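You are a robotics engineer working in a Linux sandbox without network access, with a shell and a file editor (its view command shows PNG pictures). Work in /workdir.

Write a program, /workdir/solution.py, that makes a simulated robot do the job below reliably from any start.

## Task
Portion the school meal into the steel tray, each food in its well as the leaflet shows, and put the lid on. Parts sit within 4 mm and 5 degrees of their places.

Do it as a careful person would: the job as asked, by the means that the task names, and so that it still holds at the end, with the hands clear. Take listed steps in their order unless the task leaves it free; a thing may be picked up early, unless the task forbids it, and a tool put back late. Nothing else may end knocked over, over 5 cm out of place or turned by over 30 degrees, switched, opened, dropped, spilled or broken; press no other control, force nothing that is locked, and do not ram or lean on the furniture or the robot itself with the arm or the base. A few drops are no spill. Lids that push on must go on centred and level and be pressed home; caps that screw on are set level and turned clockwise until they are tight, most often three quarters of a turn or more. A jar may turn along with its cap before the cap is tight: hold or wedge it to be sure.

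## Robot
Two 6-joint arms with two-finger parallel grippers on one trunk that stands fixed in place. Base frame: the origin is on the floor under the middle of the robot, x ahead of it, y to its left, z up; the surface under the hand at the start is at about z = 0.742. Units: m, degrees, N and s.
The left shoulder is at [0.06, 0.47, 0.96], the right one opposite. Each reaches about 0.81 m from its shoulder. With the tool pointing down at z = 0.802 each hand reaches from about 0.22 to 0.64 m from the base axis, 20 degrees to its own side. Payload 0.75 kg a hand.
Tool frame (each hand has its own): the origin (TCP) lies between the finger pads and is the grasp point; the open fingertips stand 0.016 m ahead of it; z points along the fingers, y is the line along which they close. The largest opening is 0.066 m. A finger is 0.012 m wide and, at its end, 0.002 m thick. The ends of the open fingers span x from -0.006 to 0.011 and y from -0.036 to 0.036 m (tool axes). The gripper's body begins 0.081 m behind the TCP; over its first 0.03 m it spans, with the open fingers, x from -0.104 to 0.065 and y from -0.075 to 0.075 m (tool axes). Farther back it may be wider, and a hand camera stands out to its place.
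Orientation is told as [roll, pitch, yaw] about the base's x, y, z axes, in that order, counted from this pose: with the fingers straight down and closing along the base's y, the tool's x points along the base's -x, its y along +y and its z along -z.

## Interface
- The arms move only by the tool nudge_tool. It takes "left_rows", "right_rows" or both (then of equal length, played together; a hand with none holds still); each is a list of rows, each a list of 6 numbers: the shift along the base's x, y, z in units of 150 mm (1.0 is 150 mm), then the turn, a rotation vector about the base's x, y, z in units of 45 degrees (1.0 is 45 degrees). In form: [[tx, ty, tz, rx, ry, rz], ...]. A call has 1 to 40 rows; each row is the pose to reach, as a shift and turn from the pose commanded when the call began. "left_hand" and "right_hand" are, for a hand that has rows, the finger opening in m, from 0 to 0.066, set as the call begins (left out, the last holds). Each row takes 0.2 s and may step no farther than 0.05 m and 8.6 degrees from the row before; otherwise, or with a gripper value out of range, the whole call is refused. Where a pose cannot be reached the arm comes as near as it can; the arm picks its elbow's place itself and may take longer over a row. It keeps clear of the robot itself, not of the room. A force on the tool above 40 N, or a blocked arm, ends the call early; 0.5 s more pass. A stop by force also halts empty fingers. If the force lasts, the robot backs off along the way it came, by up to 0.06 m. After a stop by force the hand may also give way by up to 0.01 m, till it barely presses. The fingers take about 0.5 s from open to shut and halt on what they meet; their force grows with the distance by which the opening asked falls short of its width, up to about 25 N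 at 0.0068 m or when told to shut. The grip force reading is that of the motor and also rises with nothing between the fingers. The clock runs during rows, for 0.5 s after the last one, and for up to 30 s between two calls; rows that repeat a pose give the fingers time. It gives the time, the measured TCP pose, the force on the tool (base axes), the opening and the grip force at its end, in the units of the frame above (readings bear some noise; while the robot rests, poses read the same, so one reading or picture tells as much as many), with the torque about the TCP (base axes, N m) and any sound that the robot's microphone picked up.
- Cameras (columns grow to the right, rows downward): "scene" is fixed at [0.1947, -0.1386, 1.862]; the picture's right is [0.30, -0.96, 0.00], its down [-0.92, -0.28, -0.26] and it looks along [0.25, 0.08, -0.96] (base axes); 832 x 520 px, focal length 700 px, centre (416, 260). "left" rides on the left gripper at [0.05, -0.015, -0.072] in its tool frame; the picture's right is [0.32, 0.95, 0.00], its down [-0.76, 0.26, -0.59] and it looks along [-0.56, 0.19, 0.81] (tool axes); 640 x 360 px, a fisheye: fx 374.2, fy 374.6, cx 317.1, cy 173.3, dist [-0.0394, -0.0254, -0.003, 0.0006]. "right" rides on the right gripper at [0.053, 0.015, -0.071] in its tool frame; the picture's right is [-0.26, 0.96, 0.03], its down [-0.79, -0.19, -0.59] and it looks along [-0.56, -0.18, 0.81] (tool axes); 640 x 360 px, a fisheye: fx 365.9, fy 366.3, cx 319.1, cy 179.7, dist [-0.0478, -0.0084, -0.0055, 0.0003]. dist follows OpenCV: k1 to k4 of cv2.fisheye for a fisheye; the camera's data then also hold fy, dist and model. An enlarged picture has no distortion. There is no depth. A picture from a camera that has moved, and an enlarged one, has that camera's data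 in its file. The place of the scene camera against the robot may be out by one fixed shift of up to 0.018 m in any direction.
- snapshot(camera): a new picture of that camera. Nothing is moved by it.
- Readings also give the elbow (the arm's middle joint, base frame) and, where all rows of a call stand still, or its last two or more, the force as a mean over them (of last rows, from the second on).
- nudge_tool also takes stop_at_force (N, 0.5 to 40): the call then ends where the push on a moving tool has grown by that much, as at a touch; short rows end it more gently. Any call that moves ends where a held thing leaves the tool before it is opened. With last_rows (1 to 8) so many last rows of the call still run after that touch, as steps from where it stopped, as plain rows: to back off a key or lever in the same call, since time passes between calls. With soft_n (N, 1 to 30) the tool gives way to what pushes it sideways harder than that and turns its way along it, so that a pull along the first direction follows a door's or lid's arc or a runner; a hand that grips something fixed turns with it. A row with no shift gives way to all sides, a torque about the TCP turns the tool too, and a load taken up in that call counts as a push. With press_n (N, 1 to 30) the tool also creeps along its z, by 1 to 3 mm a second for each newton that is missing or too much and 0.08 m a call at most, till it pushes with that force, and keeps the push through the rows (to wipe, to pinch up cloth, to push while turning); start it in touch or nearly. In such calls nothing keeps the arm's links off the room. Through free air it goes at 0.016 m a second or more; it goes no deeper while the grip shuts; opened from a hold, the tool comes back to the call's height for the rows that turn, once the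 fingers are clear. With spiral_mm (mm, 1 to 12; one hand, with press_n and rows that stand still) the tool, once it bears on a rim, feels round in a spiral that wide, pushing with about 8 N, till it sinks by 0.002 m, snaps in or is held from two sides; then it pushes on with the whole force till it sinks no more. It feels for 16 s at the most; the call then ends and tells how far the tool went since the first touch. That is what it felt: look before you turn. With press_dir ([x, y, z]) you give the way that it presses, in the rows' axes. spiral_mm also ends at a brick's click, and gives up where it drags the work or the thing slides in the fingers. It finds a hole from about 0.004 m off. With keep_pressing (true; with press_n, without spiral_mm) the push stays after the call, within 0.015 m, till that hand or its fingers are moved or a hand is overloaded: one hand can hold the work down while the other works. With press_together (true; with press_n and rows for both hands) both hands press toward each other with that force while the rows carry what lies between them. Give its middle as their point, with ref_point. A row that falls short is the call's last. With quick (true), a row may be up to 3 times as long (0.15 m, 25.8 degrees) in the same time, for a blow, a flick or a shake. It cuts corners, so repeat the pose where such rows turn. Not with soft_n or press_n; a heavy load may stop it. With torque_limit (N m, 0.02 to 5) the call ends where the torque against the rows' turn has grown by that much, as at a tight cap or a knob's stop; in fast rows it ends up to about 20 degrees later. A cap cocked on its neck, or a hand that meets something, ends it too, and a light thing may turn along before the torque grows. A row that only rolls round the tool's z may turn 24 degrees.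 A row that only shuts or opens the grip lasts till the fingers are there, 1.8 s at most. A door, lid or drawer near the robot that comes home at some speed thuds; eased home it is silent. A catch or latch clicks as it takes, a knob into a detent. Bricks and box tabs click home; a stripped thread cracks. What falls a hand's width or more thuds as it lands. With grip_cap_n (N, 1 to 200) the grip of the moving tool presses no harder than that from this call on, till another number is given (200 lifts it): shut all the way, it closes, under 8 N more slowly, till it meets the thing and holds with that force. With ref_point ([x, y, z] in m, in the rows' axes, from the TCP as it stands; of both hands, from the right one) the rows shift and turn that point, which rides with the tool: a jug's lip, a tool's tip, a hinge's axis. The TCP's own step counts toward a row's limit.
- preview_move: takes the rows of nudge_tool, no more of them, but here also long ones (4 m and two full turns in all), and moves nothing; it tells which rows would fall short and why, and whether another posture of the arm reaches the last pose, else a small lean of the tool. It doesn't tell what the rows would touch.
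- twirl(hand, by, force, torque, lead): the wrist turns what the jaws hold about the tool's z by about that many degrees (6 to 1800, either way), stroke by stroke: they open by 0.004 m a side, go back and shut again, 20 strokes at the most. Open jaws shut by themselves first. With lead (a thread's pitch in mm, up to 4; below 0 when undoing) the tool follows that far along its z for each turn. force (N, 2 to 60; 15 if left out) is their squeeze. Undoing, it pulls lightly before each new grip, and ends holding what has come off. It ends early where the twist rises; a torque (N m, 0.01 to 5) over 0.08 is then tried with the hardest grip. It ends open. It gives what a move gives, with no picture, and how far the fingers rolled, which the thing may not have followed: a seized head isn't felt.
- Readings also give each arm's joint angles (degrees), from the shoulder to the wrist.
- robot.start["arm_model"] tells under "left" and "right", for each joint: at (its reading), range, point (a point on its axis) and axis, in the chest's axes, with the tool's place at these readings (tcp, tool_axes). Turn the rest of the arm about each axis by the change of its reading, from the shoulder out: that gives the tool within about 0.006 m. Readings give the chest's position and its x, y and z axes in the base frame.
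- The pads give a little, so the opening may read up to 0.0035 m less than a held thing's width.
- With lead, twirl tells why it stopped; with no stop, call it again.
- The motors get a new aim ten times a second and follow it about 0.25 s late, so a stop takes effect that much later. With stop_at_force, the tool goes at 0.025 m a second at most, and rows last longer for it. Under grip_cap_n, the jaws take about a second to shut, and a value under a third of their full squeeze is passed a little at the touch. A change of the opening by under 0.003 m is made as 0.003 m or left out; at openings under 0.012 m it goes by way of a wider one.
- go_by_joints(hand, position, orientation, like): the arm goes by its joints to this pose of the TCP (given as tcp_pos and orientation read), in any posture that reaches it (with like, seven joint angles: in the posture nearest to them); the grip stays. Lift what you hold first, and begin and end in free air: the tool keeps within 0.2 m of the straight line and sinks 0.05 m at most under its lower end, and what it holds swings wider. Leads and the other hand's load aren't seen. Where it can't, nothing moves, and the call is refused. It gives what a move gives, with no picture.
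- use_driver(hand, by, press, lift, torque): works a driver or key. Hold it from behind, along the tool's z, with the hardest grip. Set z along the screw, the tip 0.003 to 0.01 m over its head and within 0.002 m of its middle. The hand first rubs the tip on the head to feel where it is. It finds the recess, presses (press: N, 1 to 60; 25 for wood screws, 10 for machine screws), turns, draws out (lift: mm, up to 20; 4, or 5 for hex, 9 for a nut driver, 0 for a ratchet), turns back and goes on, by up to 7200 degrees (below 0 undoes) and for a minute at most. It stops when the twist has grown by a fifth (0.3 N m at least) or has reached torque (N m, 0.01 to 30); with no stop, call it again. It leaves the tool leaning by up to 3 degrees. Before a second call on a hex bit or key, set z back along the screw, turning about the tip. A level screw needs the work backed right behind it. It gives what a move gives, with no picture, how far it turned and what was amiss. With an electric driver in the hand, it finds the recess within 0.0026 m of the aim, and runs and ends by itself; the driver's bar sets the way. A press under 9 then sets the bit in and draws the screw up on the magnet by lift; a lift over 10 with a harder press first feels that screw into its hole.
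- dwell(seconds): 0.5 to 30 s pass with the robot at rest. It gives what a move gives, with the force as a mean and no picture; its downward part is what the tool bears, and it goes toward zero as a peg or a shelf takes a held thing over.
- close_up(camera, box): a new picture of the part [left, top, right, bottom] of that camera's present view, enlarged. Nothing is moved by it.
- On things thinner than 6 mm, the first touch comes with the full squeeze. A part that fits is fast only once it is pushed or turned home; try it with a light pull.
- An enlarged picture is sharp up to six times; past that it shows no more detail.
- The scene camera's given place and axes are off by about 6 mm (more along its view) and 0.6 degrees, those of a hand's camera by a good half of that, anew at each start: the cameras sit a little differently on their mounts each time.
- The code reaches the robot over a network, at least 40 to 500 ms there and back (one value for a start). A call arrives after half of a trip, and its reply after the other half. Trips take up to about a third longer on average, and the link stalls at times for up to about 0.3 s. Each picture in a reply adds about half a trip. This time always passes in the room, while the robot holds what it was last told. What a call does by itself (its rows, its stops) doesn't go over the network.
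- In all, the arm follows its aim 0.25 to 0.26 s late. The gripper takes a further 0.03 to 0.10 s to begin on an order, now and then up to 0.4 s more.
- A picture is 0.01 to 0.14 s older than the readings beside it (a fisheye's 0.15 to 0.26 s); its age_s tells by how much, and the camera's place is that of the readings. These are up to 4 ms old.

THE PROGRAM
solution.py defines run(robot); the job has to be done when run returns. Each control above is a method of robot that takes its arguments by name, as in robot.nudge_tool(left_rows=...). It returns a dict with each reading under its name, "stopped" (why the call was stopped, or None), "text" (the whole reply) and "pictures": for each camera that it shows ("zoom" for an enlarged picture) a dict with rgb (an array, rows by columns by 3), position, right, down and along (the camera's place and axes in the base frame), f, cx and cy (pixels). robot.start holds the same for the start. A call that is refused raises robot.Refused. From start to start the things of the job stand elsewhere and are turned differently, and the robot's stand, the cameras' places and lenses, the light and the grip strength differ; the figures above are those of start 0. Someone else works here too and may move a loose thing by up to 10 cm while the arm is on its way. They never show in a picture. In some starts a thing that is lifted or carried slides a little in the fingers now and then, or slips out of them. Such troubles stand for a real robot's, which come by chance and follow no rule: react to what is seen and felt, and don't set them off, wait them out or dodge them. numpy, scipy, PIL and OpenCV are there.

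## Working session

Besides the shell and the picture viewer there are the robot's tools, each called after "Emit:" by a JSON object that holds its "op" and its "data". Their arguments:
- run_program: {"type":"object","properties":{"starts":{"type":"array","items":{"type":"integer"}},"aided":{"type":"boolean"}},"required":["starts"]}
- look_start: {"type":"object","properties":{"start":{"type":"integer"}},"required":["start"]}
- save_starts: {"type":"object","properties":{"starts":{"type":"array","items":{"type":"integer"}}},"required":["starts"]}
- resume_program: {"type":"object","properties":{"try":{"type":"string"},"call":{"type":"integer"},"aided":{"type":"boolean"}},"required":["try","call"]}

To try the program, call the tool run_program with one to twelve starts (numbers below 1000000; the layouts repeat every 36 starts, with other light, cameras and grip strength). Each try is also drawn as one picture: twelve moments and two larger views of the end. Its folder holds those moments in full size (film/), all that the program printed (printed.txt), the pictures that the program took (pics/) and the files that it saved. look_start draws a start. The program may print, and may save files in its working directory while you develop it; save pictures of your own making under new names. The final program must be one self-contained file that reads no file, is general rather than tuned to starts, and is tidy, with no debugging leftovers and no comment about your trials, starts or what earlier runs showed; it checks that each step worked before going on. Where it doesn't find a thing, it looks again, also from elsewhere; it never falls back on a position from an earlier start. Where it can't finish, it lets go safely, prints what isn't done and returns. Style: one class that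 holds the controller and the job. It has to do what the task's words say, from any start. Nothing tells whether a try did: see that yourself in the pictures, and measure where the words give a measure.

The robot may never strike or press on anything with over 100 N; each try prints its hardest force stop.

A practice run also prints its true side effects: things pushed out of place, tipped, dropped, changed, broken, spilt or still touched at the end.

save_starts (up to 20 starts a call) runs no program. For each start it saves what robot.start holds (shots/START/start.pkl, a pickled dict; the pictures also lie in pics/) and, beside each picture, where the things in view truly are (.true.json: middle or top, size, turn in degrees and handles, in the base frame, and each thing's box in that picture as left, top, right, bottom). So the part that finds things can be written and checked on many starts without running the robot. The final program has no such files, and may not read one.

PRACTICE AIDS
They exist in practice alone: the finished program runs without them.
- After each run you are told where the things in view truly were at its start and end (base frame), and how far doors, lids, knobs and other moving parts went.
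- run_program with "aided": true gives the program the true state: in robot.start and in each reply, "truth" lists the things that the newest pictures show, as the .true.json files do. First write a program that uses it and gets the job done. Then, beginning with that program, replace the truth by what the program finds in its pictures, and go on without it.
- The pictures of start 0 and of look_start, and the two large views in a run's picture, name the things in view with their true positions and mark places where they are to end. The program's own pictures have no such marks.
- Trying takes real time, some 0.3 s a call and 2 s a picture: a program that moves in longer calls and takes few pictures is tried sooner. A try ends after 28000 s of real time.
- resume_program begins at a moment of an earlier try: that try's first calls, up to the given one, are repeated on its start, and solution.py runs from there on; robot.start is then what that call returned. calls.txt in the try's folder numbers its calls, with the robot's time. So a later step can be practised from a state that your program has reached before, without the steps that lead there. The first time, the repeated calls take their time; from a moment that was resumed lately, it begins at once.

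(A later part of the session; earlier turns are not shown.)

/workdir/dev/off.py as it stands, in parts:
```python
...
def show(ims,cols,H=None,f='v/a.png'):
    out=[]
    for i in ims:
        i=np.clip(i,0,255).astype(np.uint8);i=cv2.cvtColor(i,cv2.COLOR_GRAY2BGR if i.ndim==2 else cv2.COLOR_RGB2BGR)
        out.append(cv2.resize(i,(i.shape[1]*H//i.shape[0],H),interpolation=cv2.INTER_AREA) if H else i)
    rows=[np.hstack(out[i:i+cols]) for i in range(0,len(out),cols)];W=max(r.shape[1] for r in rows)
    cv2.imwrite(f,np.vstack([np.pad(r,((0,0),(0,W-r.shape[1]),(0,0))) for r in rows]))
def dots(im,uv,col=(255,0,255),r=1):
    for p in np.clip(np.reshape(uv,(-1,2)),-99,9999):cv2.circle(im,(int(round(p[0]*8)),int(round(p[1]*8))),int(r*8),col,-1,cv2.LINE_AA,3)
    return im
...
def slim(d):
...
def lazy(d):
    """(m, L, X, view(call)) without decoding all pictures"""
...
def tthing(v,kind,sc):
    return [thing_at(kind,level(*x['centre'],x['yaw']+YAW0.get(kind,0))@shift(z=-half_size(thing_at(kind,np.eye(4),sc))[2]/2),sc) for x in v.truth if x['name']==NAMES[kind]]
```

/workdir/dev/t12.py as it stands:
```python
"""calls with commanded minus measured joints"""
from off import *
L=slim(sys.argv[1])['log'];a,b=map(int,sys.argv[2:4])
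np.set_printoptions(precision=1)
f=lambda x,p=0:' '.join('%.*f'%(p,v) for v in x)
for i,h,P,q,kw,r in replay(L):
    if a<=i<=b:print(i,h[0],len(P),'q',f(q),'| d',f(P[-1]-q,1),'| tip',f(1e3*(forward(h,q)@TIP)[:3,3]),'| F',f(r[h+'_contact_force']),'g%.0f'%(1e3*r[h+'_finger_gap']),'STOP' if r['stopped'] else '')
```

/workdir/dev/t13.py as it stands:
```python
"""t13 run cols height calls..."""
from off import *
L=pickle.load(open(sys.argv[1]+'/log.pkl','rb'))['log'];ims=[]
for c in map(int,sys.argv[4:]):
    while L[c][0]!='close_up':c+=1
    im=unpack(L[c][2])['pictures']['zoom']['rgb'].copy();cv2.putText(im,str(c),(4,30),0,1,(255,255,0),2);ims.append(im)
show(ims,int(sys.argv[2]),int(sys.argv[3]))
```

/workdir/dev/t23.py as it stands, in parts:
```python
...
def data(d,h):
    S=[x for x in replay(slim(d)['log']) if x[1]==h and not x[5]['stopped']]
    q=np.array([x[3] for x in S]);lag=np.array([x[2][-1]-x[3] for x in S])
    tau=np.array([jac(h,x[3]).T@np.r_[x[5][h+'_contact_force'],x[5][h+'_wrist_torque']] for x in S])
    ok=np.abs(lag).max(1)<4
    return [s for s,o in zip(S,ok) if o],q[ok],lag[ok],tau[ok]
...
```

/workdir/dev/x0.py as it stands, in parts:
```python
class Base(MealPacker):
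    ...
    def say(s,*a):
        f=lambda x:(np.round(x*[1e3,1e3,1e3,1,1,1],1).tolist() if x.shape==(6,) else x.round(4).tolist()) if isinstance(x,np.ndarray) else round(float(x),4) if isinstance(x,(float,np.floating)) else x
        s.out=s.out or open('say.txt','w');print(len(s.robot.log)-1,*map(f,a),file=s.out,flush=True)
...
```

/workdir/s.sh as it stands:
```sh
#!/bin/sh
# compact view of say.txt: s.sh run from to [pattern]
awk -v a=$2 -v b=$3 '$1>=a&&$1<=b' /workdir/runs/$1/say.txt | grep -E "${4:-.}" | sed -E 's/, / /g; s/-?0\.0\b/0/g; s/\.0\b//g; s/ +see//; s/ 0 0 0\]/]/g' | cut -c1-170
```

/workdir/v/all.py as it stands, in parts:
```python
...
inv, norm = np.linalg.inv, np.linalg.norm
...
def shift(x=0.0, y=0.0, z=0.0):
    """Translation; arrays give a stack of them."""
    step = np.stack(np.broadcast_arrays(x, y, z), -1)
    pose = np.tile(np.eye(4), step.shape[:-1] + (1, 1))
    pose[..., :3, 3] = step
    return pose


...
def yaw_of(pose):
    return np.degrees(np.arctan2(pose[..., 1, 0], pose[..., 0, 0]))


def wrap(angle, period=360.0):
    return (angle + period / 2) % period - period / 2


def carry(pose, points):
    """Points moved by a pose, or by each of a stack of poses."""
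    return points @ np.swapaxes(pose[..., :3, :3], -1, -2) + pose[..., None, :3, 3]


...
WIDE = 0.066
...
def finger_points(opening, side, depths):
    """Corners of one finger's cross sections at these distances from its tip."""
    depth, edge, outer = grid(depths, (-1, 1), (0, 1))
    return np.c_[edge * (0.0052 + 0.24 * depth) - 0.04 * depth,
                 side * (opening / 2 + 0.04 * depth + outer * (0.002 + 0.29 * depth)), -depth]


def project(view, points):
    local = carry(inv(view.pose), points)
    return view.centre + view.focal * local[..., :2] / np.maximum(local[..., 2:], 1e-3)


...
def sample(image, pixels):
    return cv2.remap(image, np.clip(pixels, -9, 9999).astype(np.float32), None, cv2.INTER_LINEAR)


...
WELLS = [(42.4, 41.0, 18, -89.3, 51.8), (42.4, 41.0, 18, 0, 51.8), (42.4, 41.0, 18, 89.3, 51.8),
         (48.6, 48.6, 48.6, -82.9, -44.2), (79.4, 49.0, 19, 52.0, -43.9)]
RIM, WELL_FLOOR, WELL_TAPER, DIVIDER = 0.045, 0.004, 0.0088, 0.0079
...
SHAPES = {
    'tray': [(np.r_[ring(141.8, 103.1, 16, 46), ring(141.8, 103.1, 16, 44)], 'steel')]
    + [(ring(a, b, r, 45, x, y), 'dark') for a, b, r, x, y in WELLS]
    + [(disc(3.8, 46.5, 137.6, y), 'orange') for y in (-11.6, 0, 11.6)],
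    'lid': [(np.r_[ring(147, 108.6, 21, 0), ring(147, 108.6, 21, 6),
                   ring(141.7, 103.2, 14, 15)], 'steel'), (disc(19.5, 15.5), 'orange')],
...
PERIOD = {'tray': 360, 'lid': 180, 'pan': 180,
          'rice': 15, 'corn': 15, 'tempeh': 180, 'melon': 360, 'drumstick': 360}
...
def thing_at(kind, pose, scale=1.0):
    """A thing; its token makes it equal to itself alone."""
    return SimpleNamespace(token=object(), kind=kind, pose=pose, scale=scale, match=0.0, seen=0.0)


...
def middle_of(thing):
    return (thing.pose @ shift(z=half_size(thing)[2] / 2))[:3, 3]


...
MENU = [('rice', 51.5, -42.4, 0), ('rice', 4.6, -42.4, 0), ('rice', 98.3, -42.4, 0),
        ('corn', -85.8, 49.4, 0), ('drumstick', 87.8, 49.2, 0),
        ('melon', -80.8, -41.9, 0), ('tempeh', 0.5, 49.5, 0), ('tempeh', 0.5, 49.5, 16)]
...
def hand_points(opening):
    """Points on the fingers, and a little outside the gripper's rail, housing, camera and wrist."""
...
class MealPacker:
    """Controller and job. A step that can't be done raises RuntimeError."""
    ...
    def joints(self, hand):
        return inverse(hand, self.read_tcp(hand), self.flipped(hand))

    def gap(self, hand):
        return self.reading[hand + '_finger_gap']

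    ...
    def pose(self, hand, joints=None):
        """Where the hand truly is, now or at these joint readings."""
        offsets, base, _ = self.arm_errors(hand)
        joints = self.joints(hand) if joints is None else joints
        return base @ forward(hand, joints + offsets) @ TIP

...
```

View /workdir/v/a.png

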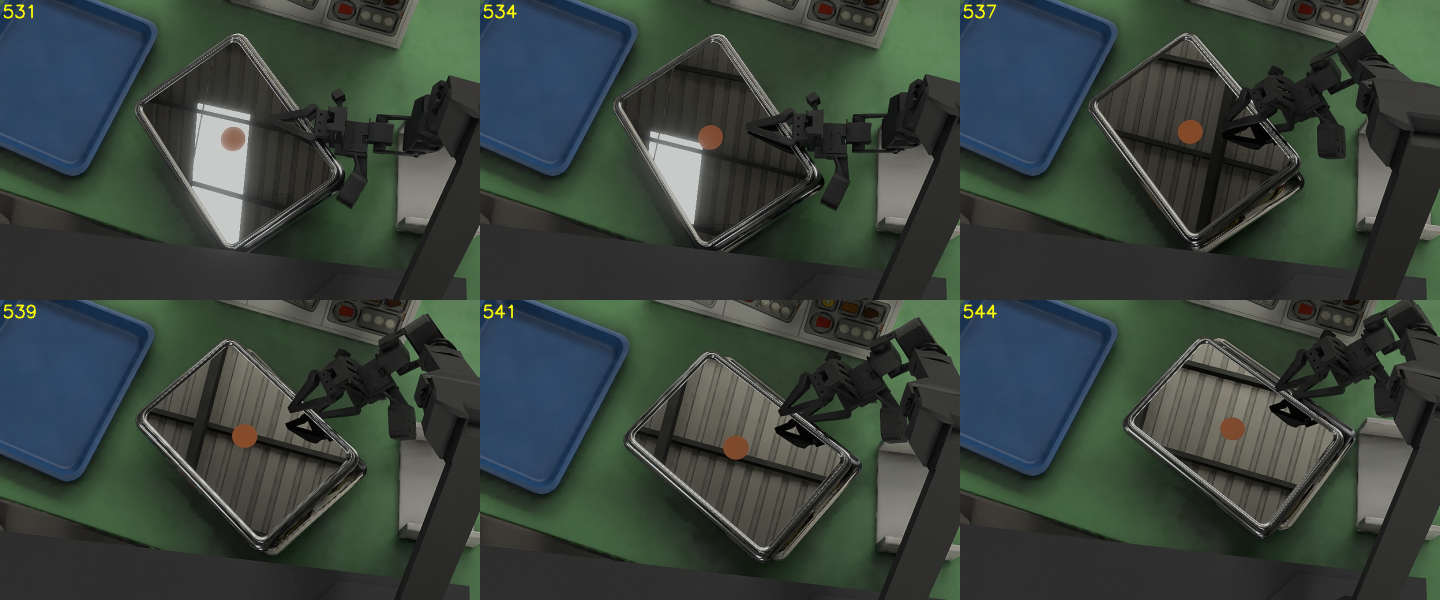

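```bash
cd /workdir/dev; cat > t42.py <<'E'
from off import *
m,L,X,view=lazy('runs/026_start102');ims=[]
P=lambda x,z:np.c_[np.full(41,x),np.linspace(-.6,.6,41),np.full(41,z)]
best=[]
for i in m.pics[4:]:
    if L[i][1]['camera']=='scene':continue
    v=view(i);best.append((sample(v.mask,project(v,P(.165,.85)[None])).mean()*(carry(inv(v.pose),P(.165,.85))[:,2]>0).mean(),i))
for _,i in sorted(best)[::-1][:6:2]:
    v=view(i);im=(255*(v.raw/255)**.5).astype(np.uint8)
    for x,z,c in((.165,.915,(255,0,255)),(.165,.8,(0,255,255)),(.165,.738,(255,255,0))):dots(im,project(v,P(x,z)),c,1.5)
    ims.append(im);print(i,v.pose[:3,3])
show(ims,3,520)
E
python t42.py
```

```text
512 [ 0.31 -0.81  0.82]
49 [ 0.39 -0.23  1.27]
28 [0.4  0.24 1.26]
```

View /workdir/v/a.png

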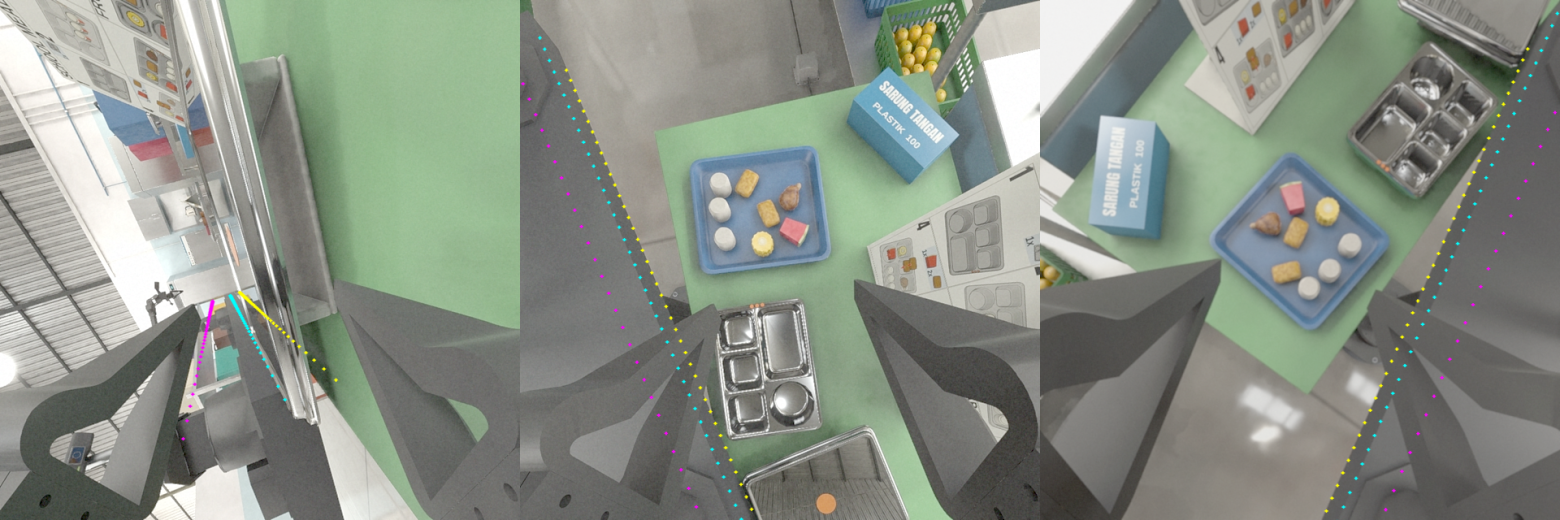

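```bash
cd /workdir/dev; cat > t42.py <<'E'
from off import *
m,L,X,view=lazy('runs/026_start102');ims=[]
for i,y in ((531,-.15),(49,-.25),(28,-.25),(512,-.5),(508,-.45)):
    while L[i][0]!='close_up':i-=1
    v=view(i);x,z=np.meshgrid(np.arange(.05,.25,.001),np.arange(1,.7,-.001))
    im=sample((255*(v.raw/255)**.5).astype(np.uint8),project(v,np.dstack([x,0*x+y,z])));im=cv2.resize(im,None,fx=1.5,fy=1.5)
    im[::75,::3]=(255,255,0);im[::3,::75]=(255,255,0);ims.append(im);print(i,v.pose[:3,3])
show(ims[:4],4)
E
python t42.py
```

```text
531 [-0.01 -0.26  1.78]
49 [ 0.39 -0.23  1.27]
28 [0.4  0.24 1.26]
512 [ 0.31 -0.81  0.82]
508 [-0.01 -0.26  1.78]
```

View /workdir/v/a.png

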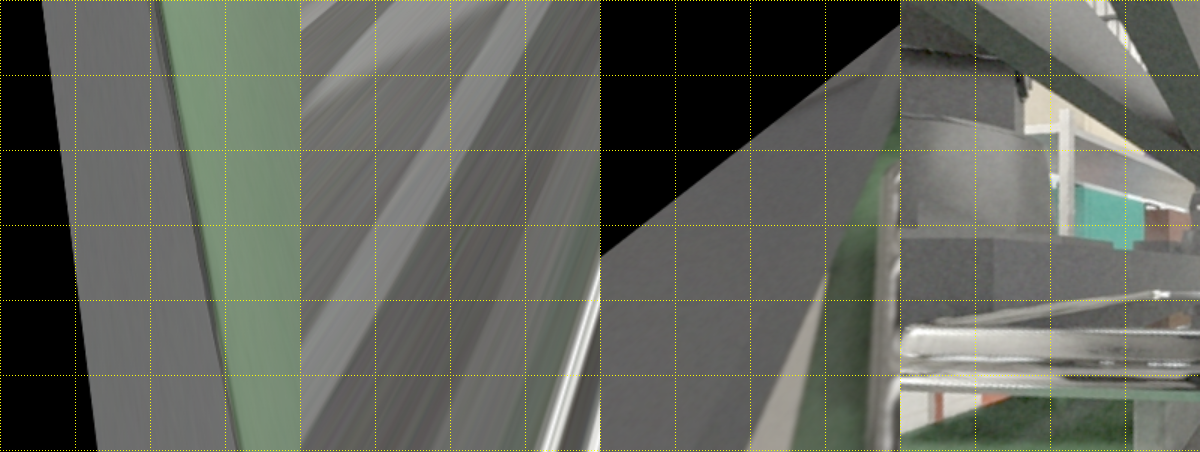

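```bash
cd /workdir/dev; cat > t43.py <<'E'
from off import *
for d,calls,tz,sc in (('102',(536,538,540,542),.7379,.9972),('11',(536,538),.7431,.9913),('14',(548,550),.7397,1.0101),('15',(684,686),.7401,1.04),('100',(887,889),.7413,.9597),('103',(608,610),.7427,1.0148)):
    D=slim('runs/026_start'+d);L=D['log'];m=MealPacker.__new__(MealPacker);m.errors=D['errors'];o=[]
    for c in calls:
        m.reading=L[c][2];p=m.pose('right');o.append('%.1f@%.0f'%(1e3*(carry(p,hand_points(WIDE)[:104])[:,2].min()-tz-RIM*sc),np.degrees(np.arcsin(-p[2,2]))))
    T=np.array(D['tally']);print(d,o,m.joints('right').round(),'settles',len(T),'tries %.1f'%T[:,0].mean(),'rms',np.sqrt((T[:,1:]**2).mean(0))*[1e3,1e3,1e3,1,1,1])
E
python t43.py; cd ..; ./s.sh 026_start101 454 487 | cut -c1-90;  ./s.sh 026_start101 343 425 'down|==|drum'| cut -c1-90
```

```text
102 ['0.5@35', '1.6@35', '1.2@35', '1.8@35'] [-10.  43.  88.  39.  91. 127.] settles 74 tries 1.9 rms [1.26 1.04 0.9  0.21 0.21 0.25]
11 ['5.0@36', '4.5@36'] [   0.   29.  116. -107.  -60.  -50.] settles 80 tries 1.9 rms [0.64 0.54 1.12 0.22 0.22 0.18]
14 ['4.3@36', '5.1@36'] [  -4.   36.  102. -116.  -59.  -46.] settles 101 tries 1.7 rms [0.6  0.6  1.14 0.22 0.21 0.14]
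15 ['3.5@36', '4.0@36'] [  2.  61.  49.  50.  99. 146.] settles 134 tries 2.1 rms [0.6  0.65 1.37 0.24 0.21 0.14]
100 ['6.1@36', '10.0@36'] [  -3.   56.   60. -127.  -84.  -31.] settles 138 tries 2.1 rms [0.69 0.65 1.1  0.21 0.22 0.13]
103 ['3.4@36', '2.9@36'] [ 27.  15. 149. -16. -40. -87.] settles 99 tries 2.2 rms [0.65 0.59 1.3  0.23 0.26 0.13]
454 melon m1.00 s1.00 [0.5 -0.9 2.2 0 0 0.5] err [3.9 2 -1.8 0 0 -0.9]
454 == melon right 10.8479 lean 12
460 melon m1.00 s1.00 [1.9 -0.3 1] err [2 2.2 -2.7 0 0 -0.9]
465 shut 0.0417 0.0405 3.7 [-0.5 0.4 -0.8 0.1 0 0]
466 melon m1.00 s0.80 [0.2 0.4 -0.6 0 0 -0.2] err [2.2 2.5 -2.4 0 0 -0.7]
470 tray m0.67 s0.71 [2.1 0.7 0 0 0 -0.5] err [-1.4 0 0 0 0 -0.2]
471 melon m0.98 s0.80 [-0.2 -0.1 -1.4 -0.4 0.3 0.2] err [-0.4 -0.2 -0.9 0 0 -0.6]
478 melon m1.00 s0.81 [-0.2 -0.2 0.3 -0.3 0.3 0.2] err [-0.2 0.5 -1.3 1 0 -0.7]
481 down [0.8 0.6 2.6 0.3 -0.1 -0.2]
487 tray m0.67 s0.92 [0.5 -2.6 0 0 0 -0.3] err [-1.8 1.2 0 0 0 -1.5]
487 melon m0.98 s2.00 [0.6 1 1.6 0 0 3.4] err [0 0.3 -1.8 0 0 -0.9]
487 == melon right 9.4688 lean 12
343 drumstick m0.71 s1.00 [1.3 0.8 0.1 0 0 -0.2] err [2.1 0.8 -0.5 0 0 -1.2]
343 == drumstick right 17.6501 lean 12
348 drumstick m0.84 s1.00 [-0.5 -2.2 0.4 0 0 -0.9] err [2.6 3.1 -0.9 0 0 -0.3]
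352 drumstick m0.80 s0.78 [0.6 -0.2 0 0 0 -1.2] err [2 3.1 -0.3 0 0 -0.1]
356 drumstick m0.86 s0.78 [0.4 -0.1 1 -0.1 0.2 0] err [-1.6 2.5 -1.9 1 0 0.1]
360 drumstick m0.82 s0.78 [-0.1 0 0 -0.1 -0.1 0] err [-0.6 2.7 -2.6 1 0 0.4]
362 down [-0.3 -0.5 0.6 0.1 0.1 0]
368 drumstick m0.88 s2.00 [-2.6 -0.9 0.7 0 0 0.5] err [-0.1 1.5 -0.7 0 0 -0.7]
368 == drumstick right 23.4705 lean 0
371 drumstick m0.87 s1.00 [0.2 0.2 0.4 0 0 0.5] err [-0.3 1.3 -1.1 0 0 -1.2]
379 drumstick m0.81 s0.79 [-0.6 -0.1 0.1 0 0 -0.4] err [-0.7 2.1 -1.2 0 0 -0.7]
383 drumstick m0.98 s0.79 [0 0.3 1.4 0.1 -0.3 0.1] err [-0.6 1.7 -3.1 1 0 -0.3]
389 drumstick m0.96 s0.79 [0.1 0.1 0.6 0.1 -0.1 0.1] err [-0.5 1.3 -3.7 0 0 -0.4]
390 down [-0.1 0 0.9 0.1 0 -0.1]
396 drumstick m0.81 s2.00 [0.8 -2.7 0.6 0 0 0.2] err [-0.3 1.1 -0.6]
396 == drumstick right 18.4772 lean 0
398 drumstick m0.81 s1.00 [0.4 -0.2 0.5 0 0 0.3] err [-0.8 1.3 -1 0 0 -0.3]
406 drumstick m0.80 s0.77 [1 -0.5 0.1 0 0 -0.2] err [-0.7 2.2 -1.4 0 0 -0.2]
410 drumstick m1.00 s0.77 [0.2 0.1 1.4 0.1 -0.3 0] err [-0.2 2.1 -2.7 1 0 -0.9]
417 drumstick m0.96 s0.76 [0 0.3 0.5 0.1 -0.1 0.2] err [0.1 1.3 -3.9 0 0 -1.1]
419 down [-0.2 0.3 0.7 0.1 0.1 0]
425 drumstick m0.78 s2.00 [-0.7 -0.5 0.4 0 0 0.5] err [0.8 1.4 -0.5 0 0 -1.3]
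425 == melon left 26.0939 lean 24
```

```bash
cd /workdir/dev; python - <<'E'
from off import *
L=slim('runs/026_start101')['log']
for i in range(477,488):
    r=L[i][2];print(i,L[i][0][:5],[(x['name'][-5:],x['centre'],x['yaw'],x['tilt']) for x in r.get('truth',[]) if x['name'] in('school meal tray','watermelon piece')])
E
python t12.py runs/026_start101 472 486; python t13.py runs/026_start101 4 380 470 478 485 487
```

```text
477 nudge [(' tray', [0.492, -0.164, 0.767], 79.0, 0), ('piece', [0.576, -0.138, 0.77], 79.0, 1)]
478 close [(' tray', [0.492, -0.164, 0.767], 79.0, 0), ('piece', [0.576, -0.138, 0.77], 79.0, 1)]
479 nudge [(' tray', [0.492, -0.164, 0.767], 79.0, 0), ('piece', [0.577, -0.138, 0.764], 79.0, 2)]
480 nudge [(' tray', [0.492, -0.164, 0.767], 79.0, 0), ('piece', [0.578, -0.137, 0.764], 79.0, 1)]
481 nudge [(' tray', [0.491, -0.164, 0.767], 79.0, 0), ('piece', [0.577, -0.138, 0.763], 79.0, 1)]
482 nudge [(' tray', [0.49, -0.166, 0.767], 78.0, 0), ('piece', [0.578, -0.14, 0.759], 82.0, 0)]
483 nudge [(' tray', [0.49, -0.166, 0.767], 78.0, 0), ('piece', [0.578, -0.14, 0.759], 82.0, 0)]
484 nudge [(' tray', [0.49, -0.166, 0.767], 78.0, 0), ('piece', [0.578, -0.14, 0.759], 82.0, 0)]
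485 close [(' tray', [0.49, -0.166, 0.767], 78.0, 0), ('piece', [0.578, -0.14, 0.759], 82.0, 0)]
486 nudge [(' tray', [0.49, -0.166, 0.767], 78.0, 0), ('piece', [0.578, -0.14, 0.759], 82.0, 0)]
487 close [(' tray', [0.49, -0.166, 0.767], 78.0, 0), ('piece', [0.578, -0.14, 0.759], 82.0, 0)]
472 r 5 q 36 59 43 -10 71 -131 | d -0.0 -1.6 -0.9 -0.0 0.2 0.0 | tip 578 -141 793 | F 3 3 -2 g40 
473 r 4 q 36 58 43 -10 71 -131 | d -0.0 -1.4 -0.5 -0.1 -0.1 0.0 | tip 579 -140 799 | F 2 2 0 g40 
474 r 6 q 36 60 45 -11 67 -131 | d -0.0 -1.0 -1.4 -0.1 0.3 0.0 | tip 578 -141 768 | F 0 0 -0 g40 
475 r 4 q 36 60 45 -11 66 -131 | d -0.0 -1.2 -1.4 -0.0 0.7 0.2 | tip 579 -140 766 | F 10 7 -3 g40 
476 r 4 q 36 61 44 -11 68 -131 | d -0.0 -1.3 -0.9 -0.1 -0.1 0.1 | tip 578 -141 768 | F -0 0 -1 g40 
477 r 4 q 36 61 44 -11 67 -130 | d 0.0 -1.3 -1.0 -0.1 0.2 -0.1 | tip 580 -140 768 | F 0 1 -2 g40 
479 r 4 q 36 61 45 -11 66 -130 | d -0.1 -0.6 -1.6 0.1 0.7 -0.1 | tip 581 -140 761 | F -1 -1 -1 g40 
480 r 4 q 36 61 44 -11 66 -130 | d 0.0 -0.8 -1.0 -0.1 0.3 0.2 | tip 581 -139 761 | F 4 3 -1 g40 
481 r 4 q 36 62 44 -11 66 -130 | d 0.0 -0.9 -1.0 -0.2 0.2 -0.1 | tip 580 -140 760 | F 0 0 -1 g40 
482 r 3 q 36 61 44 -11 66 -130 | d -0.1 -0.8 -1.0 -0.1 0.3 -0.1 | tip 580 -139 761 | F -2 -0 2 g47 
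483 r 8 q 36 57 42 -11 73 -131 | d -0.1 -1.2 -0.9 0.1 0.3 -0.0 | tip 580 -140 812 | F 8 6 -0 g47 
484 r 3 q 36 58 42 -11 73 -131 | d -0.1 -1.3 -0.8 0.1 0.0 -0.0 | tip 579 -141 811 | F -5 -3 -1 g66 
486 r 20 q 43 33 55 -7 90 -113 | d -0.1 -1.1 -0.6 0.0 -0.5 0.1 | tip 460 -137 973 | F -6 -4 -2 g66 
```

View /workdir/v/a.png

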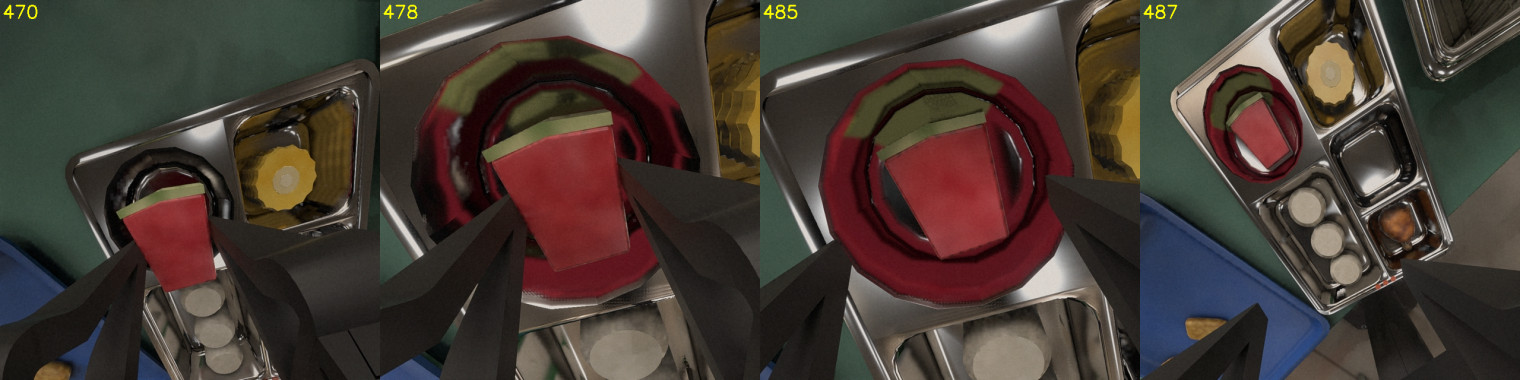

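```bash
cd /workdir; cat dev/meas.py | head -40; ls -la runs/004_start29/pics | head -30; ls v | head -50; grep -il "place\|goal" shots/0/pics/*.json start0/pics/*.json
```

```text
import sys;sys.path.insert(0,'dev')
from lib import *
L=pickle.load(open('runs/011_start28/log.pkl','rb'));Z=[l for l in L if l['tag']=='zoom']
out=[]
for l,ax in((Z[4],1),(Z[5],0)):
    c=l['r']['pictures']['zoom'];s=l['state'];p=np.array(s['left_tcp_pos']);R=ori2R(s['left_orientation'])
    U,V=np.meshgrid(np.arange(-140,140,1/3),np.arange(-170,40,1/3))
    P=p+U.reshape(-1,1)*R[:,ax]/1000+V.reshape(-1,1)*R[:,2]/1000
    uv=project(c,P).reshape(*U.shape,2).astype('f4');im=cv2.remap(c['rgb'][...,::-1],uv[...,0],uv[...,1],1)
    im=(255*(im/255.)**.7).astype('u1');g=im.copy()
    for u in range(-140,140,10):cv2.line(g,((u+140)*3,0),((u+140)*3,999),(0,255,255) if u%50==0 else(255,255,255),1)
    for v in range(-170,40,10):cv2.line(g,(0,(v+170)*3),(999,(v+170)*3),(0,255,255) if v%50==0 else(255,255,255),1)
    out.append(cv2.addWeighted(im,.75,g,.25,0))
cv2.imwrite('v/b.png',np.hstack(out))
im=Z[3]['r']['pictures']['zoom']['rgb'][...,::-1].copy();g=cv2.cvtColor(im,6).astype('f4')
from scipy.ndimage import map_coordinates as mc
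c0=np.array([[230.5,189],[657.4000244140625, 187.8000030517578],[599.7000122070312, 451.70001220703125],[197,453]],float)
ls=[]
for i in range(4):
    a,b=c0[i],c0[(i+1)%4];d=(b-a)/np.linalg.norm(b-a);n=np.array([d[1],-d[0]]);pts=[]
    for t in np.linspace(.15,.85,40):
        o=np.arange(-2.5,2.5,.1);q=a+(b-a)*t+o[:,None]*n;v=mc(g,q.T[::-1],order=3);pts.append(q[np.argmin(v)])
    vx,vy,x,y=cv2.fitLine(np.float32(pts),cv2.DIST_HUBER,0,.01,.01).ravel();ls.append(np.cross([x,y,1],[x+vx*100,y+vy*100,1]))
cs=np.array([np.cross(ls[i-1],ls[i]) for i in range(4)]);cs=cs[:,:2]/cs[:,2:];print(cs)
k=5;W,H=285,208
Hm=cv2.getPerspectiveTransform(np.float32(cs),np.float32(np.array([[-W/2,-H/2],[W/2,-H/2],[W/2,H/2],[-W/2,H/2]])*k+[750,550]))
w=cv2.warpPerspective(im,Hm,(1500,1100),flags=cv2.INTER_CUBIC);w=np.clip(w*1.9,0,255).astype('u1');cv2.imwrite('v/leaf.png',w);g=w.copy()
for u in range(0,1500,50):cv2.line(g,(u,0),(u,1100),(0,255,255) if (u-750)%250==0 else(255,255,255),1)
for v in range(0,1100,50):cv2.line(g,(0,v),(1500,v),(0,255,255) if (v-550)%250==0 else(255,255,255),1)
cv2.imwrite('v/a.png',cv2.addWeighted(w,.65,g,.35,0))
total 4800
drwxr-xr-x 2 agent agent   4096 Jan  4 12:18 .
drwxr-xr-x 4 agent agent   4096 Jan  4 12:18 ..
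-rw-r--r-- 1 agent agent    275 Jan  1  1970 000_left.json
-rw-r--r-- 1 agent agent 342700 Jan  1  1970 000_left.png
-rw-r--r-- 1 agent agent    276 Jan  1  1970 000_right.json
-rw-r--r-- 1 agent agent 311261 Jan  1  1970 000_right.png
-rw-r--r-- 1 agent agent    199 Jan  1  1970 000_scene.json
-rw-r--r-- 1 agent agent 625212 Jan  1  1970 000_scene.png
-rw-r--r-- 1 agent agent    200 Jan  1  1970 001_zoom.json
-rw-r--r-- 1 agent agent 615224 Jan  1  1970 001_zoom.png
-rw-r--r-- 1 agent agent    200 Jan  1  1970 002_zoom.json
-rw-r--r-- 1 agent agent 601626 Jan  1  1970 002_zoom.png
-rw-r--r-- 1 agent agent    201 Jan  1  1970 003_zoom.json
-rw-r--r-- 1 agent agent 587259 Jan  1  1970 003_zoom.png
-rw-r--r-- 1 agent agent    202 Jan  1  1970 004_zoom.json
-rw-r--r-- 1 agent agent 593152 Jan  1  1970 004_zoom.png
-rw-r--r-- 1 agent agent    200 Jan  1  1970 005_zoom.json
-rw-r--r-- 1 agent agent 635677 Jan  1  1970 005_zoom.png
-rw-r--r-- 1 agent agent    200 Jan  1  1970 006_zoom.json
-rw-r--r-- 1 agent agent 542760 Jan  1  1970 006_zoom.png
a.png
all.py
b.png
bench_016.pkl
bench_022_start11.pkl
bench_022_start15.pkl
bench_022_start4.pkl
leaf.png
m0.png
m1.png
m2.png
o1.txt
o2.txt
src_c3
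src_c4
src_c5
top0.png
top1.png
```

```bash
cd /workdir/dev; python - <<'E'
from off import *
im=cv2.imread('v/leaf.png')[...,::-1].copy()
print(im.shape)
T=[thing_at('tray',np.eye(4))]+[thing_at(k,shift(x/1e3,y/1e3,z/1e3)) for k,x,y,z in MENU]
for sx in (1,):
  for t in T:
    for p,_ in SHAPES[t.kind]:
        q=carry(t.pose,p)[:,:2]*[5000,-5000]+[750,550];h=cv2.convexHull(q.astype(np.float32)).reshape(-1,2)
        cv2.polylines(im,[h.astype(np.int32)],True,(0,255,255),1,cv2.LINE_AA)
show([im],1,800)
E
```

```text
(1100, 1500, 3)
```

View /workdir/v/a.png

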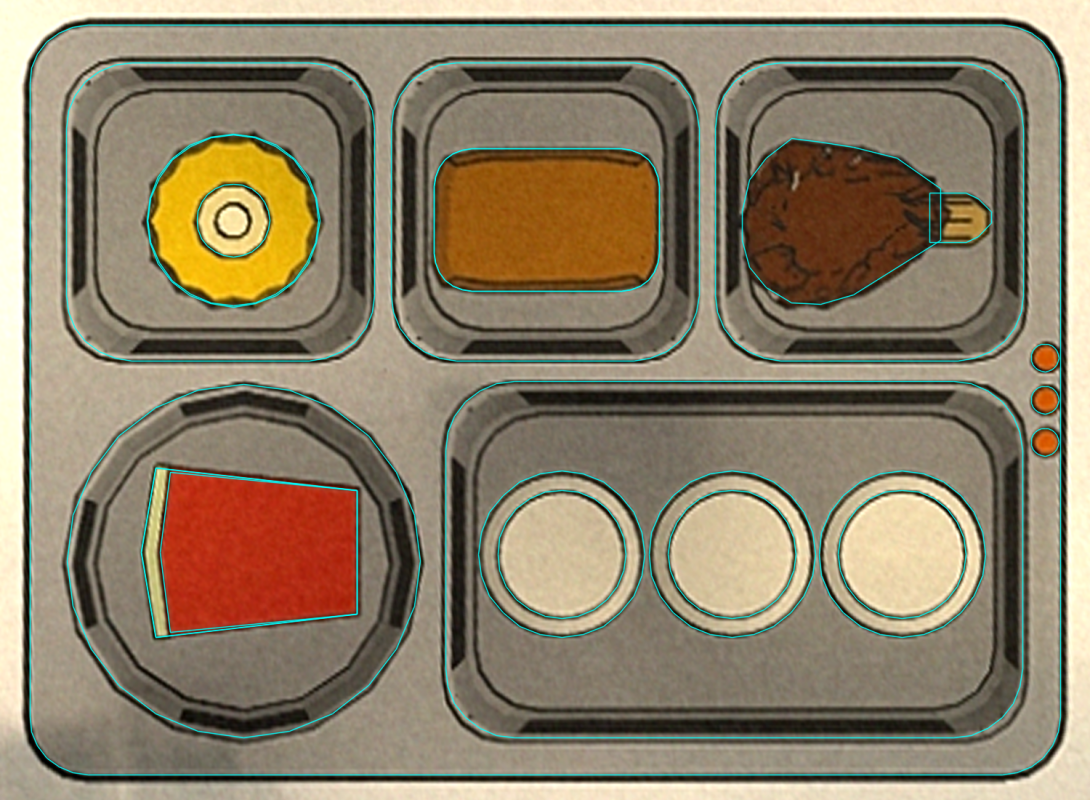

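```bash
cd /workdir/dev; cat > t44.py <<'E'
"""finger clearance in the wells after each release, and what the tray did"""
from off import *
def clear(pts,sc):
    p=pts/sc*1e3;p=p[p[:,2]<45]
    if not len(p):return 99,0
    inset=8.8*(45-p[:,2])/41;o=[]
    for a,b,r,x,y in WELLS:
        q=np.abs(p[:,:2]-[x,y])-[a-r,b-r];o.append(r-inset-norm(np.maximum(q,0),axis=1)-np.minimum(q.max(1),0))
    o=np.max(o,0);return o.min(),p[o.argmin(),2]
def tp(r,k,sc):return tthing(SimpleNamespace(truth=r.get('truth',[])),k,sc)
rows=[]
for d in sys.argv[1:]:
    D=slim(d);L=D['log'];m=MealPacker.__new__(MealPacker);m.errors=D['errors'];X=[(c,SimpleNamespace(**b)) for c,a,b in D['extra']]
    TT=[(c,b) for c,b in X if b.kind=='tray' and b.seen>1.5];sc=TT[0][1].scale
    G=shift(*np.median([(b.pose-tp(L[c][2],'tray',sc)[0].pose)[:3,3] for c,b in TT if tp(L[c][2],'tray',sc)],0))
    for line in open(d+'/say.txt'):
        w=line.split()
        if w[1]=='==':kind=w[2];h=w[3];cost=float(w[4])
        if w[1]=='down' and 'tray' not in line:
            i=int(w[0]);T=[tp(L[j][2],'tray',sc) for j in (i-7,i,i+1,i+3)]
            if not all(T):continue
            T=[t[0] for t in T];c=[]
            for j in (i,i+1):
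                m.reading=L[j][2];pts=np.vstack([finger_points(m.gap(h),s,np.arange(0,.075,.001)) for s in(-1,1)]);c.append(clear(carry(inv(G@T[0].pose)@m.pose(h),pts),sc))
            if c[0][0]<-20:continue
            tip=m.pose(h)[None,:3,3];mv=[1e3*norm(carry(b.pose@inv(a.pose),tip)-tip) for a,b in zip(T,T[1:])]
            F=[min(tp(L[j][2],kind,sc),key=lambda f:norm(middle_of(f)-tip)) for j in(i,i+3)]
            rows.append((c[1][0],'%s/%d %s c%.0f %.1f>%.1f mv %.0f %.0f %.0f dz%.0f'%(d.split('t')[-1],i,kind[:2],cost,c[0][0],c[1][0],*mv,1e3*(F[0].pose-F[1].pose)[2,3])))
rows.sort();print(' | '.join(r for _,r in rows))
E
python t44.py runs/026_start{11,14,15,100,101,102,103}
```

```text
103/299 dr c30 -1.8>-1.8 mv 2 0 3 dz1 | 101/390 dr c23 3.7>0.6 mv 0 0 0 dz0 | 100/588 dr c16 3.9>0.9 mv 1 2 0 dz2 | 101/362 dr c18 5.6>1.1 mv 1 3 0 dz0 | 100/700 te c9 4.8>1.4 mv 0 5 0 dz3 | 11/246 dr c27 4.9>1.8 mv 0 1 0 dz2 | 102/297 dr c15 3.9>1.9 mv 0 4 0 dz1 | 15/528 te c12 5.3>2.1 mv 0 4 0 dz1 | 101/558 te c9 5.3>2.4 mv 1 3 0 dz2 | 15/385 dr c22 4.8>2.6 mv 0 3 1 dz1 | 14/312 dr c15 5.8>2.7 mv 0 2 0 dz2 | 103/389 me c12 6.2>2.8 mv 0 5 0 dz1 | 101/277 co c23 3.2>2.8 mv 0 1 1 dz1 | 101/419 dr c18 5.9>2.9 mv 0 1 1 dz0 | 100/448 co c7 6.2>3.0 mv 0 0 0 dz3 | 100/506 co c7 6.5>3.2 mv 0 0 0 dz1 | 11/220 co c14 5.3>3.5 mv 0 1 1 dz1 | 15/325 co c12 6.2>3.8 mv 0 0 0 dz0 | 103/243 co c10 6.6>4.0 mv 2 1 0 dz0 | 100/480 co c8 7.3>4.1 mv 0 0 0 dz2 | 102/399 te c8 6.5>4.2 mv 0 1 0 dz3 | 103/478 te c19 7.5>4.3 mv 0 1 0 dz0 | 14/416 te c11 7.5>4.5 mv 0 0 0 dz5 | 14/135 ri c3 8.0>4.6 mv 0 0 0 dz1 | 103/415 me c1 8.1>4.6 mv 0 0 0 dz0 | 11/383 te c9 7.7>4.8 mv 0 1 0 dz3 | 15/414 me c7 7.5>5.0 mv 0 2 0 dz0 | 100/806 ri c4 7.4>5.1 mv 0 0 0 dz1 | 101/732 me c11 8.6>5.1 mv 1 4 0 dz2 | 15/494 te c13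 5.7>5.4 mv 1 0 2 dz1 | 101/785 me c5 8.2>5.4 mv 0 1 0 dz2 | 102/425 te c13 8.3>5.5 mv 0 0 0 dz1 | 101/813 me c8 7.4>5.7 mv 0 4 0 dz2 | 103/529 te c4 9.5>5.9 mv 0 0 0 dz0 | 11/332 me c5 9.4>6.0 mv 0 0 0 dz3 | 101/224 ri c7 10.1>6.3 mv 0 0 0 dz1 | 101/481 me c11 8.8>6.4 mv 1 4 0 dz4 | 15/575 te c4 10.1>6.6 mv 0 0 0 dz0 | 102/242 co c3 9.4>6.7 mv 0 0 0 dz1 | 100/647 me c4 10.1>6.7 mv 0 0 0 dz2 | 14/263 co c1 9.1>6.8 mv 0 0 0 dz1 | 100/395 ri c4 10.2>7.0 mv 0 0 0 dz4 | 102/142 ri c3 9.0>7.0 mv 0 0 0 dz2 | 101/698 me c11 9.6>7.3 mv 0 0 1 dz1 | 101/999 me c5 10.8>7.5 mv 0 0 0 dz2 | 11/444 te c1 11.3>7.6 mv 0 0 0 dz3 | 14/159 ri c3 10.7>7.8 mv 0 0 0 dz1 | 101/842 me c8 10.8>7.8 mv 0 0 0 dz1 | 15/443 me c1 11.3>7.8 mv 0 0 0 dz0 | 100/252 ri c4 10.9>7.9 mv 0 0 0 dz3 | 14/470 te c0 12.0>8.0 mv 0 0 0 dz1 | 101/1105 me c5 11.0>8.1 mv 0 1 0 dz1 | 100/368 ri c2 9.8>8.1 mv 0 0 0 dz2 | 101/615 te c1 11.4>8.4 mv 0 0 0 dz2 | 11/103 ri c7 12.1>8.5 mv 0 0 0 dz0 | 101/173 ri c7 11.9>8.7 mv 0 0 0 dz2 | 15/243 ri c7 12.7>8.8 mv 0 0 0 dz2 | 101/974 me c8 11.9>8.8 mv 1 0 0 dz2 | 14/364 me c1 12.1>8.8 mv 0 0 0 dz3 | 14/209 ri c16 11.1>9.1 mv 0 0 0 dz1 | 101/509 me c9 11.7>9.4 mv 0 0 0 dz2 | 101/1085 me c5 13.2>9.8 mv 0 0 0 dz3 | 15/123 ri c24 9.8>9.9 mv 1 0 0 dz3 | 103/138 ri c10 13.3>10.0 mv 0 1 0 dz2 | 102/348 me c0 12.7>10.1 mv 0 0 0 dz2 | 100/754 te c1 13.3>10.2 mv 0 0 0 dz3 | 15/294 ri c7 13.7>10.3 mv 0 0 0 dz1 | 103/188 ri c3 13.9>10.3 mv 0 0 0 dz0 | 11/130 ri c15 14.3>10.8 mv 0 0 0 dz3 | 101/943 ri c0 14.3>11.2 mv 0 0 0 dz1 | 100/339 ri c5 14.7>11.6 mv 0 0 0 dz5 | 11/159 ri c2 15.5>11.7 mv 1 0 0 dz4 | 102/112 ri c0 15.8>12.3 mv 0 0 0 dz3 | 102/164 ri c0 14.0>12.4 mv 0 0 0 dz2 | 14/182 ri c4 15.9>12.5 mv 0 0 0 dz4 | 102/212 ri c0 15.4>12.6 mv 0 0 0 dz3 | 100/280 ri c1 13.9>13.1 mv 0 0 0 dz4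 | 101/120 ri c9 18.3>18.3 mv 0 0 0 dz1 | 103/111 ri c2 23.4>22.8 mv 0 0 0 dz0 | 15/150 ri c0 27.8>27.0 mv 0 0 0 dz0 | 100/195 ri c6 26.8>27.1 mv 0 0 0 dz5
```

```bash
cd /workdir/dev; python - <<'E'
s=open('t44.py').read()
s=s.replace("rows.append((c[1][0],","P=m.pose(h);data.append((inv(G@T[2].pose)@P,m.gap(h),sc,mv[1],kind,(carry(T[2].pose@inv(T[1].pose),tip)-tip)[0]@P[:3,:3]*1e3,L[i][2][h+'_finger_gap'],L[i+1][1][h+'_hand']));rows.append((c[1][0],").replace("rows=[]","rows=[];data=[]")
s=s[:s.index('rows.sort')]+'''
pickle.dump(data,open('v/fing.pkl','wb'))
np.set_printoptions(precision=1)
for P,g,sc,mv,k,dirn,g0,ask in data:
    if mv>1.9:
        c=[clear(carry(P,finger_points(g,s,np.arange(0,.075,.001))),sc)[0] for s in(-1,1)]
        print(k[:3],'mv',dirn,'clear',np.array(c),'depth %.0f'%(45*sc-1e3*P[2,3]),'up',np.degrees(P[2,:2]),'gap %.1f %.1f %.1f'%(1e3*g0,1e3*ask,1e3*g))
'''
open('t45.py','w').write(s)
E
python t45.py runs/026_start{11,14,15,100,101,102,103}
```

```text
dru mv [-0.3 -2.   0. ] clear [4.6 3.7] depth 28 up [ 0.1 -0.1] gap 44.1 51.1 51.1
dru mv [-1.5 -2.6 -0.3] clear [5.4 4.4] depth 27 up [12.1  0.2] gap 45.6 52.6 50.8
mel mv [ 0.4  2.2 -0.2] clear [6.3 7. ] depth 30 up [-17.5  -0.8] gap 42.6 49.6 49.7
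tem mv [-0.1  4.1 -0. ] clear [5.5 6. ] depth 36 up [ 0.2 -0.7] gap 38.7 45.7 45.8
dru mv [-0.   2.2 -0. ] clear [0.9 4. ] depth 29 up [ 0.2 -0.1] gap 42.5 49.5 48.4
tem mv [-0.8 -4.9  0.1] clear [6.5 3.9] depth 32 up [-5.9 -0.1] gap 35.6 42.6 42.6
dru mv [ 0.1 -3.5  0.1] clear [5.9 3.4] depth 24 up [12.3 -0.7] gap 43.2 50.2 49.3
mel mv [ 0.2  3.5 -0. ] clear [ 5.6 10.1] depth 26 up [12.4 -0.8] gap 40.5 47.5 46.9
tem mv [-0.4  3.1 -0. ] clear [4.1 6.6] depth 34 up [-5.3 -0.7] gap 37.1 44.1 42.8
mel mv [0.4 3.5 0. ] clear [6.  9.5] depth 25 up [12.7 -1.3] gap 39.8 46.8 46.6
mel mv [-0.4 -3.5  0. ] clear [8.8 6.7] depth 27 up [-11.6   0.5] gap 40.5 47.5 47.3
dru mv [-0.5 -3.5  0. ] clear [5.2 4.3] depth 26 up [-0.2 -0.3] gap 43.7 50.7 50.7
mel mv [-1.1 -4.6  0.3] clear [6.2 5.1] depth 30 up [-18.1   1.2] gap 41.5 48.5 48.6
```

```bash
cd /workdir/dev; cat > t46.py <<'E'
"""per release in the tray: true error in tray axes before > after (x y yaw), by kind"""
from off import *
def tp(r,k,sc):return tthing(SimpleNamespace(truth=r.get('truth',[])),k,sc)
R={}
for d in sys.argv[2:]:
    D=slim(d);L=D['log'];X=[(c,SimpleNamespace(**b)) for c,a,b in D['extra']];sc=[b.scale for c,b in X if b.kind=='tray'][0]
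    for line in open(d+'/say.txt'):
        w=line.split()
        if w[1]=='==':kind=w[2];h=w[3];cost=float(w[4])
        if w[1]=='down' and 'tray' not in line:
            i=int(w[0]);E=[]
            for j in(i,i+3):
                T=tp(L[j][2],'tray',sc)
                if not T or not tp(L[j][2],kind,sc):break
                f=min(tp(L[j][2],kind,sc),key=lambda f:norm(middle_of(f)-L[i][2][h+'_tcp_pos']));r=inv(T[0].pose)@f.pose
                e=min((1e3*r[:2,3]-sc*np.array([x,y]) for k,x,y,z in MENU if k==kind),key=norm);E.append([*e,wrap(yaw_of(r),PERIOD[kind])*(PERIOD[kind]>15)])
            if len(E)==2 and norm(E[0][:2])<20:R.setdefault(kind,[]).append((d.split('t')[-1]+'/%d'%i,np.array(E)))
for k,r in R.items():
    A=np.array([e for _,e in r]);print(k,len(r),'before',A[:,0].mean(0).round(1),A[:,0].std(0).round(1),'after',A[:,1].mean(0).round(1),A[:,1].std(0).round(1))
    print('   ',' | '.join('%s %.0f %.0f %.0f>%.0f %.0f %.0f'%(n,*e.ravel()) for n,e in r if max(norm(e[1,:2])/4,abs(e[1,2])/5)>float(sys.argv[1])).replace('-0','0'))
E
python t46.py .55 runs/026_start{11,14,15,100,101,102,103}
```

```text
rice 29 before [-0.2  0.1  0. ] [1.3 1.6 0. ] after [-0.4  0.2  0. ] [1.3 1.6 0. ]
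    11/103 2 2 0>2 2 0 | 11/130 1 -3 0>1 -3 0 | 11/159 2 2 0>2 2 0 | 15/123 -1 -4 0>-1 -3 0 | 100/252 -3 -1 0>-3 -1 0 | 100/280 0 -2 0>0 -2 0 | 100/339 -2 -1 0>-3 -1 0 | 100/368 -1 1 0>-2 2 0 | 100/395 0 -1 0>0 -3 0 | 102/142 -3 1 0>-3 1 0 | 102/212 -2 0 0>-2 0 0
corn 9 before [-0.5 -1.6  0. ] [1.  1.5 0. ] after [-0.6 -2.   0. ] [1.1 1.3 0. ]
    100/448 -1 -4 0>-1 -4 0 | 100/480 -1 -4 0>-1 -4 0 | 101/277 1 -1 0>1 -2 0 | 103/243 -2 -1 0>-2 -2 0
drumstick 9 before [-0.7  0.9  0.7] [1.  1.4 0.7] after [-1.1  1.6  0.6] [1.  0.7 0.7]
    11/246 -2 1 -1>-2 1 -1 | 15/385 0 0 1>-1 2 1 | 100/588 -1 0 1>-1 2 1 | 101/390 -2 3 1>-2 3 1 | 103/299 0 3 1>-3 2 1
melon 19 before [-0.5 -1.   0.4] [1.  1.6 0.6] after [-1.2 -1.1  1.5] [1.  1.5 1.5]
    101/481 0 -1 0>-1 -3 4 | 101/698 -3 -2 1>-2 -3 1 | 101/732 -1 -3 0>-2 -2 2 | 101/785 1 -1 0>-1 -1 3 | 101/813 1 1 0>-1 -1 4 | 101/974 -2 -5 1>-3 -4 2 | 101/1085 -1 -4 1>-3 -4 1 | 103/389 -1 0 1>-2 -3 5
tempeh 15 before [-0.5 -0.4 -0.7] [1.2 1.1 0.6] after [-0.5  0.2 -0.5] [1.  1.2 0.9]
    15/494 1 2 -1>0 3 0 | 100/754 -2 -2 0>-2 -2 0
```

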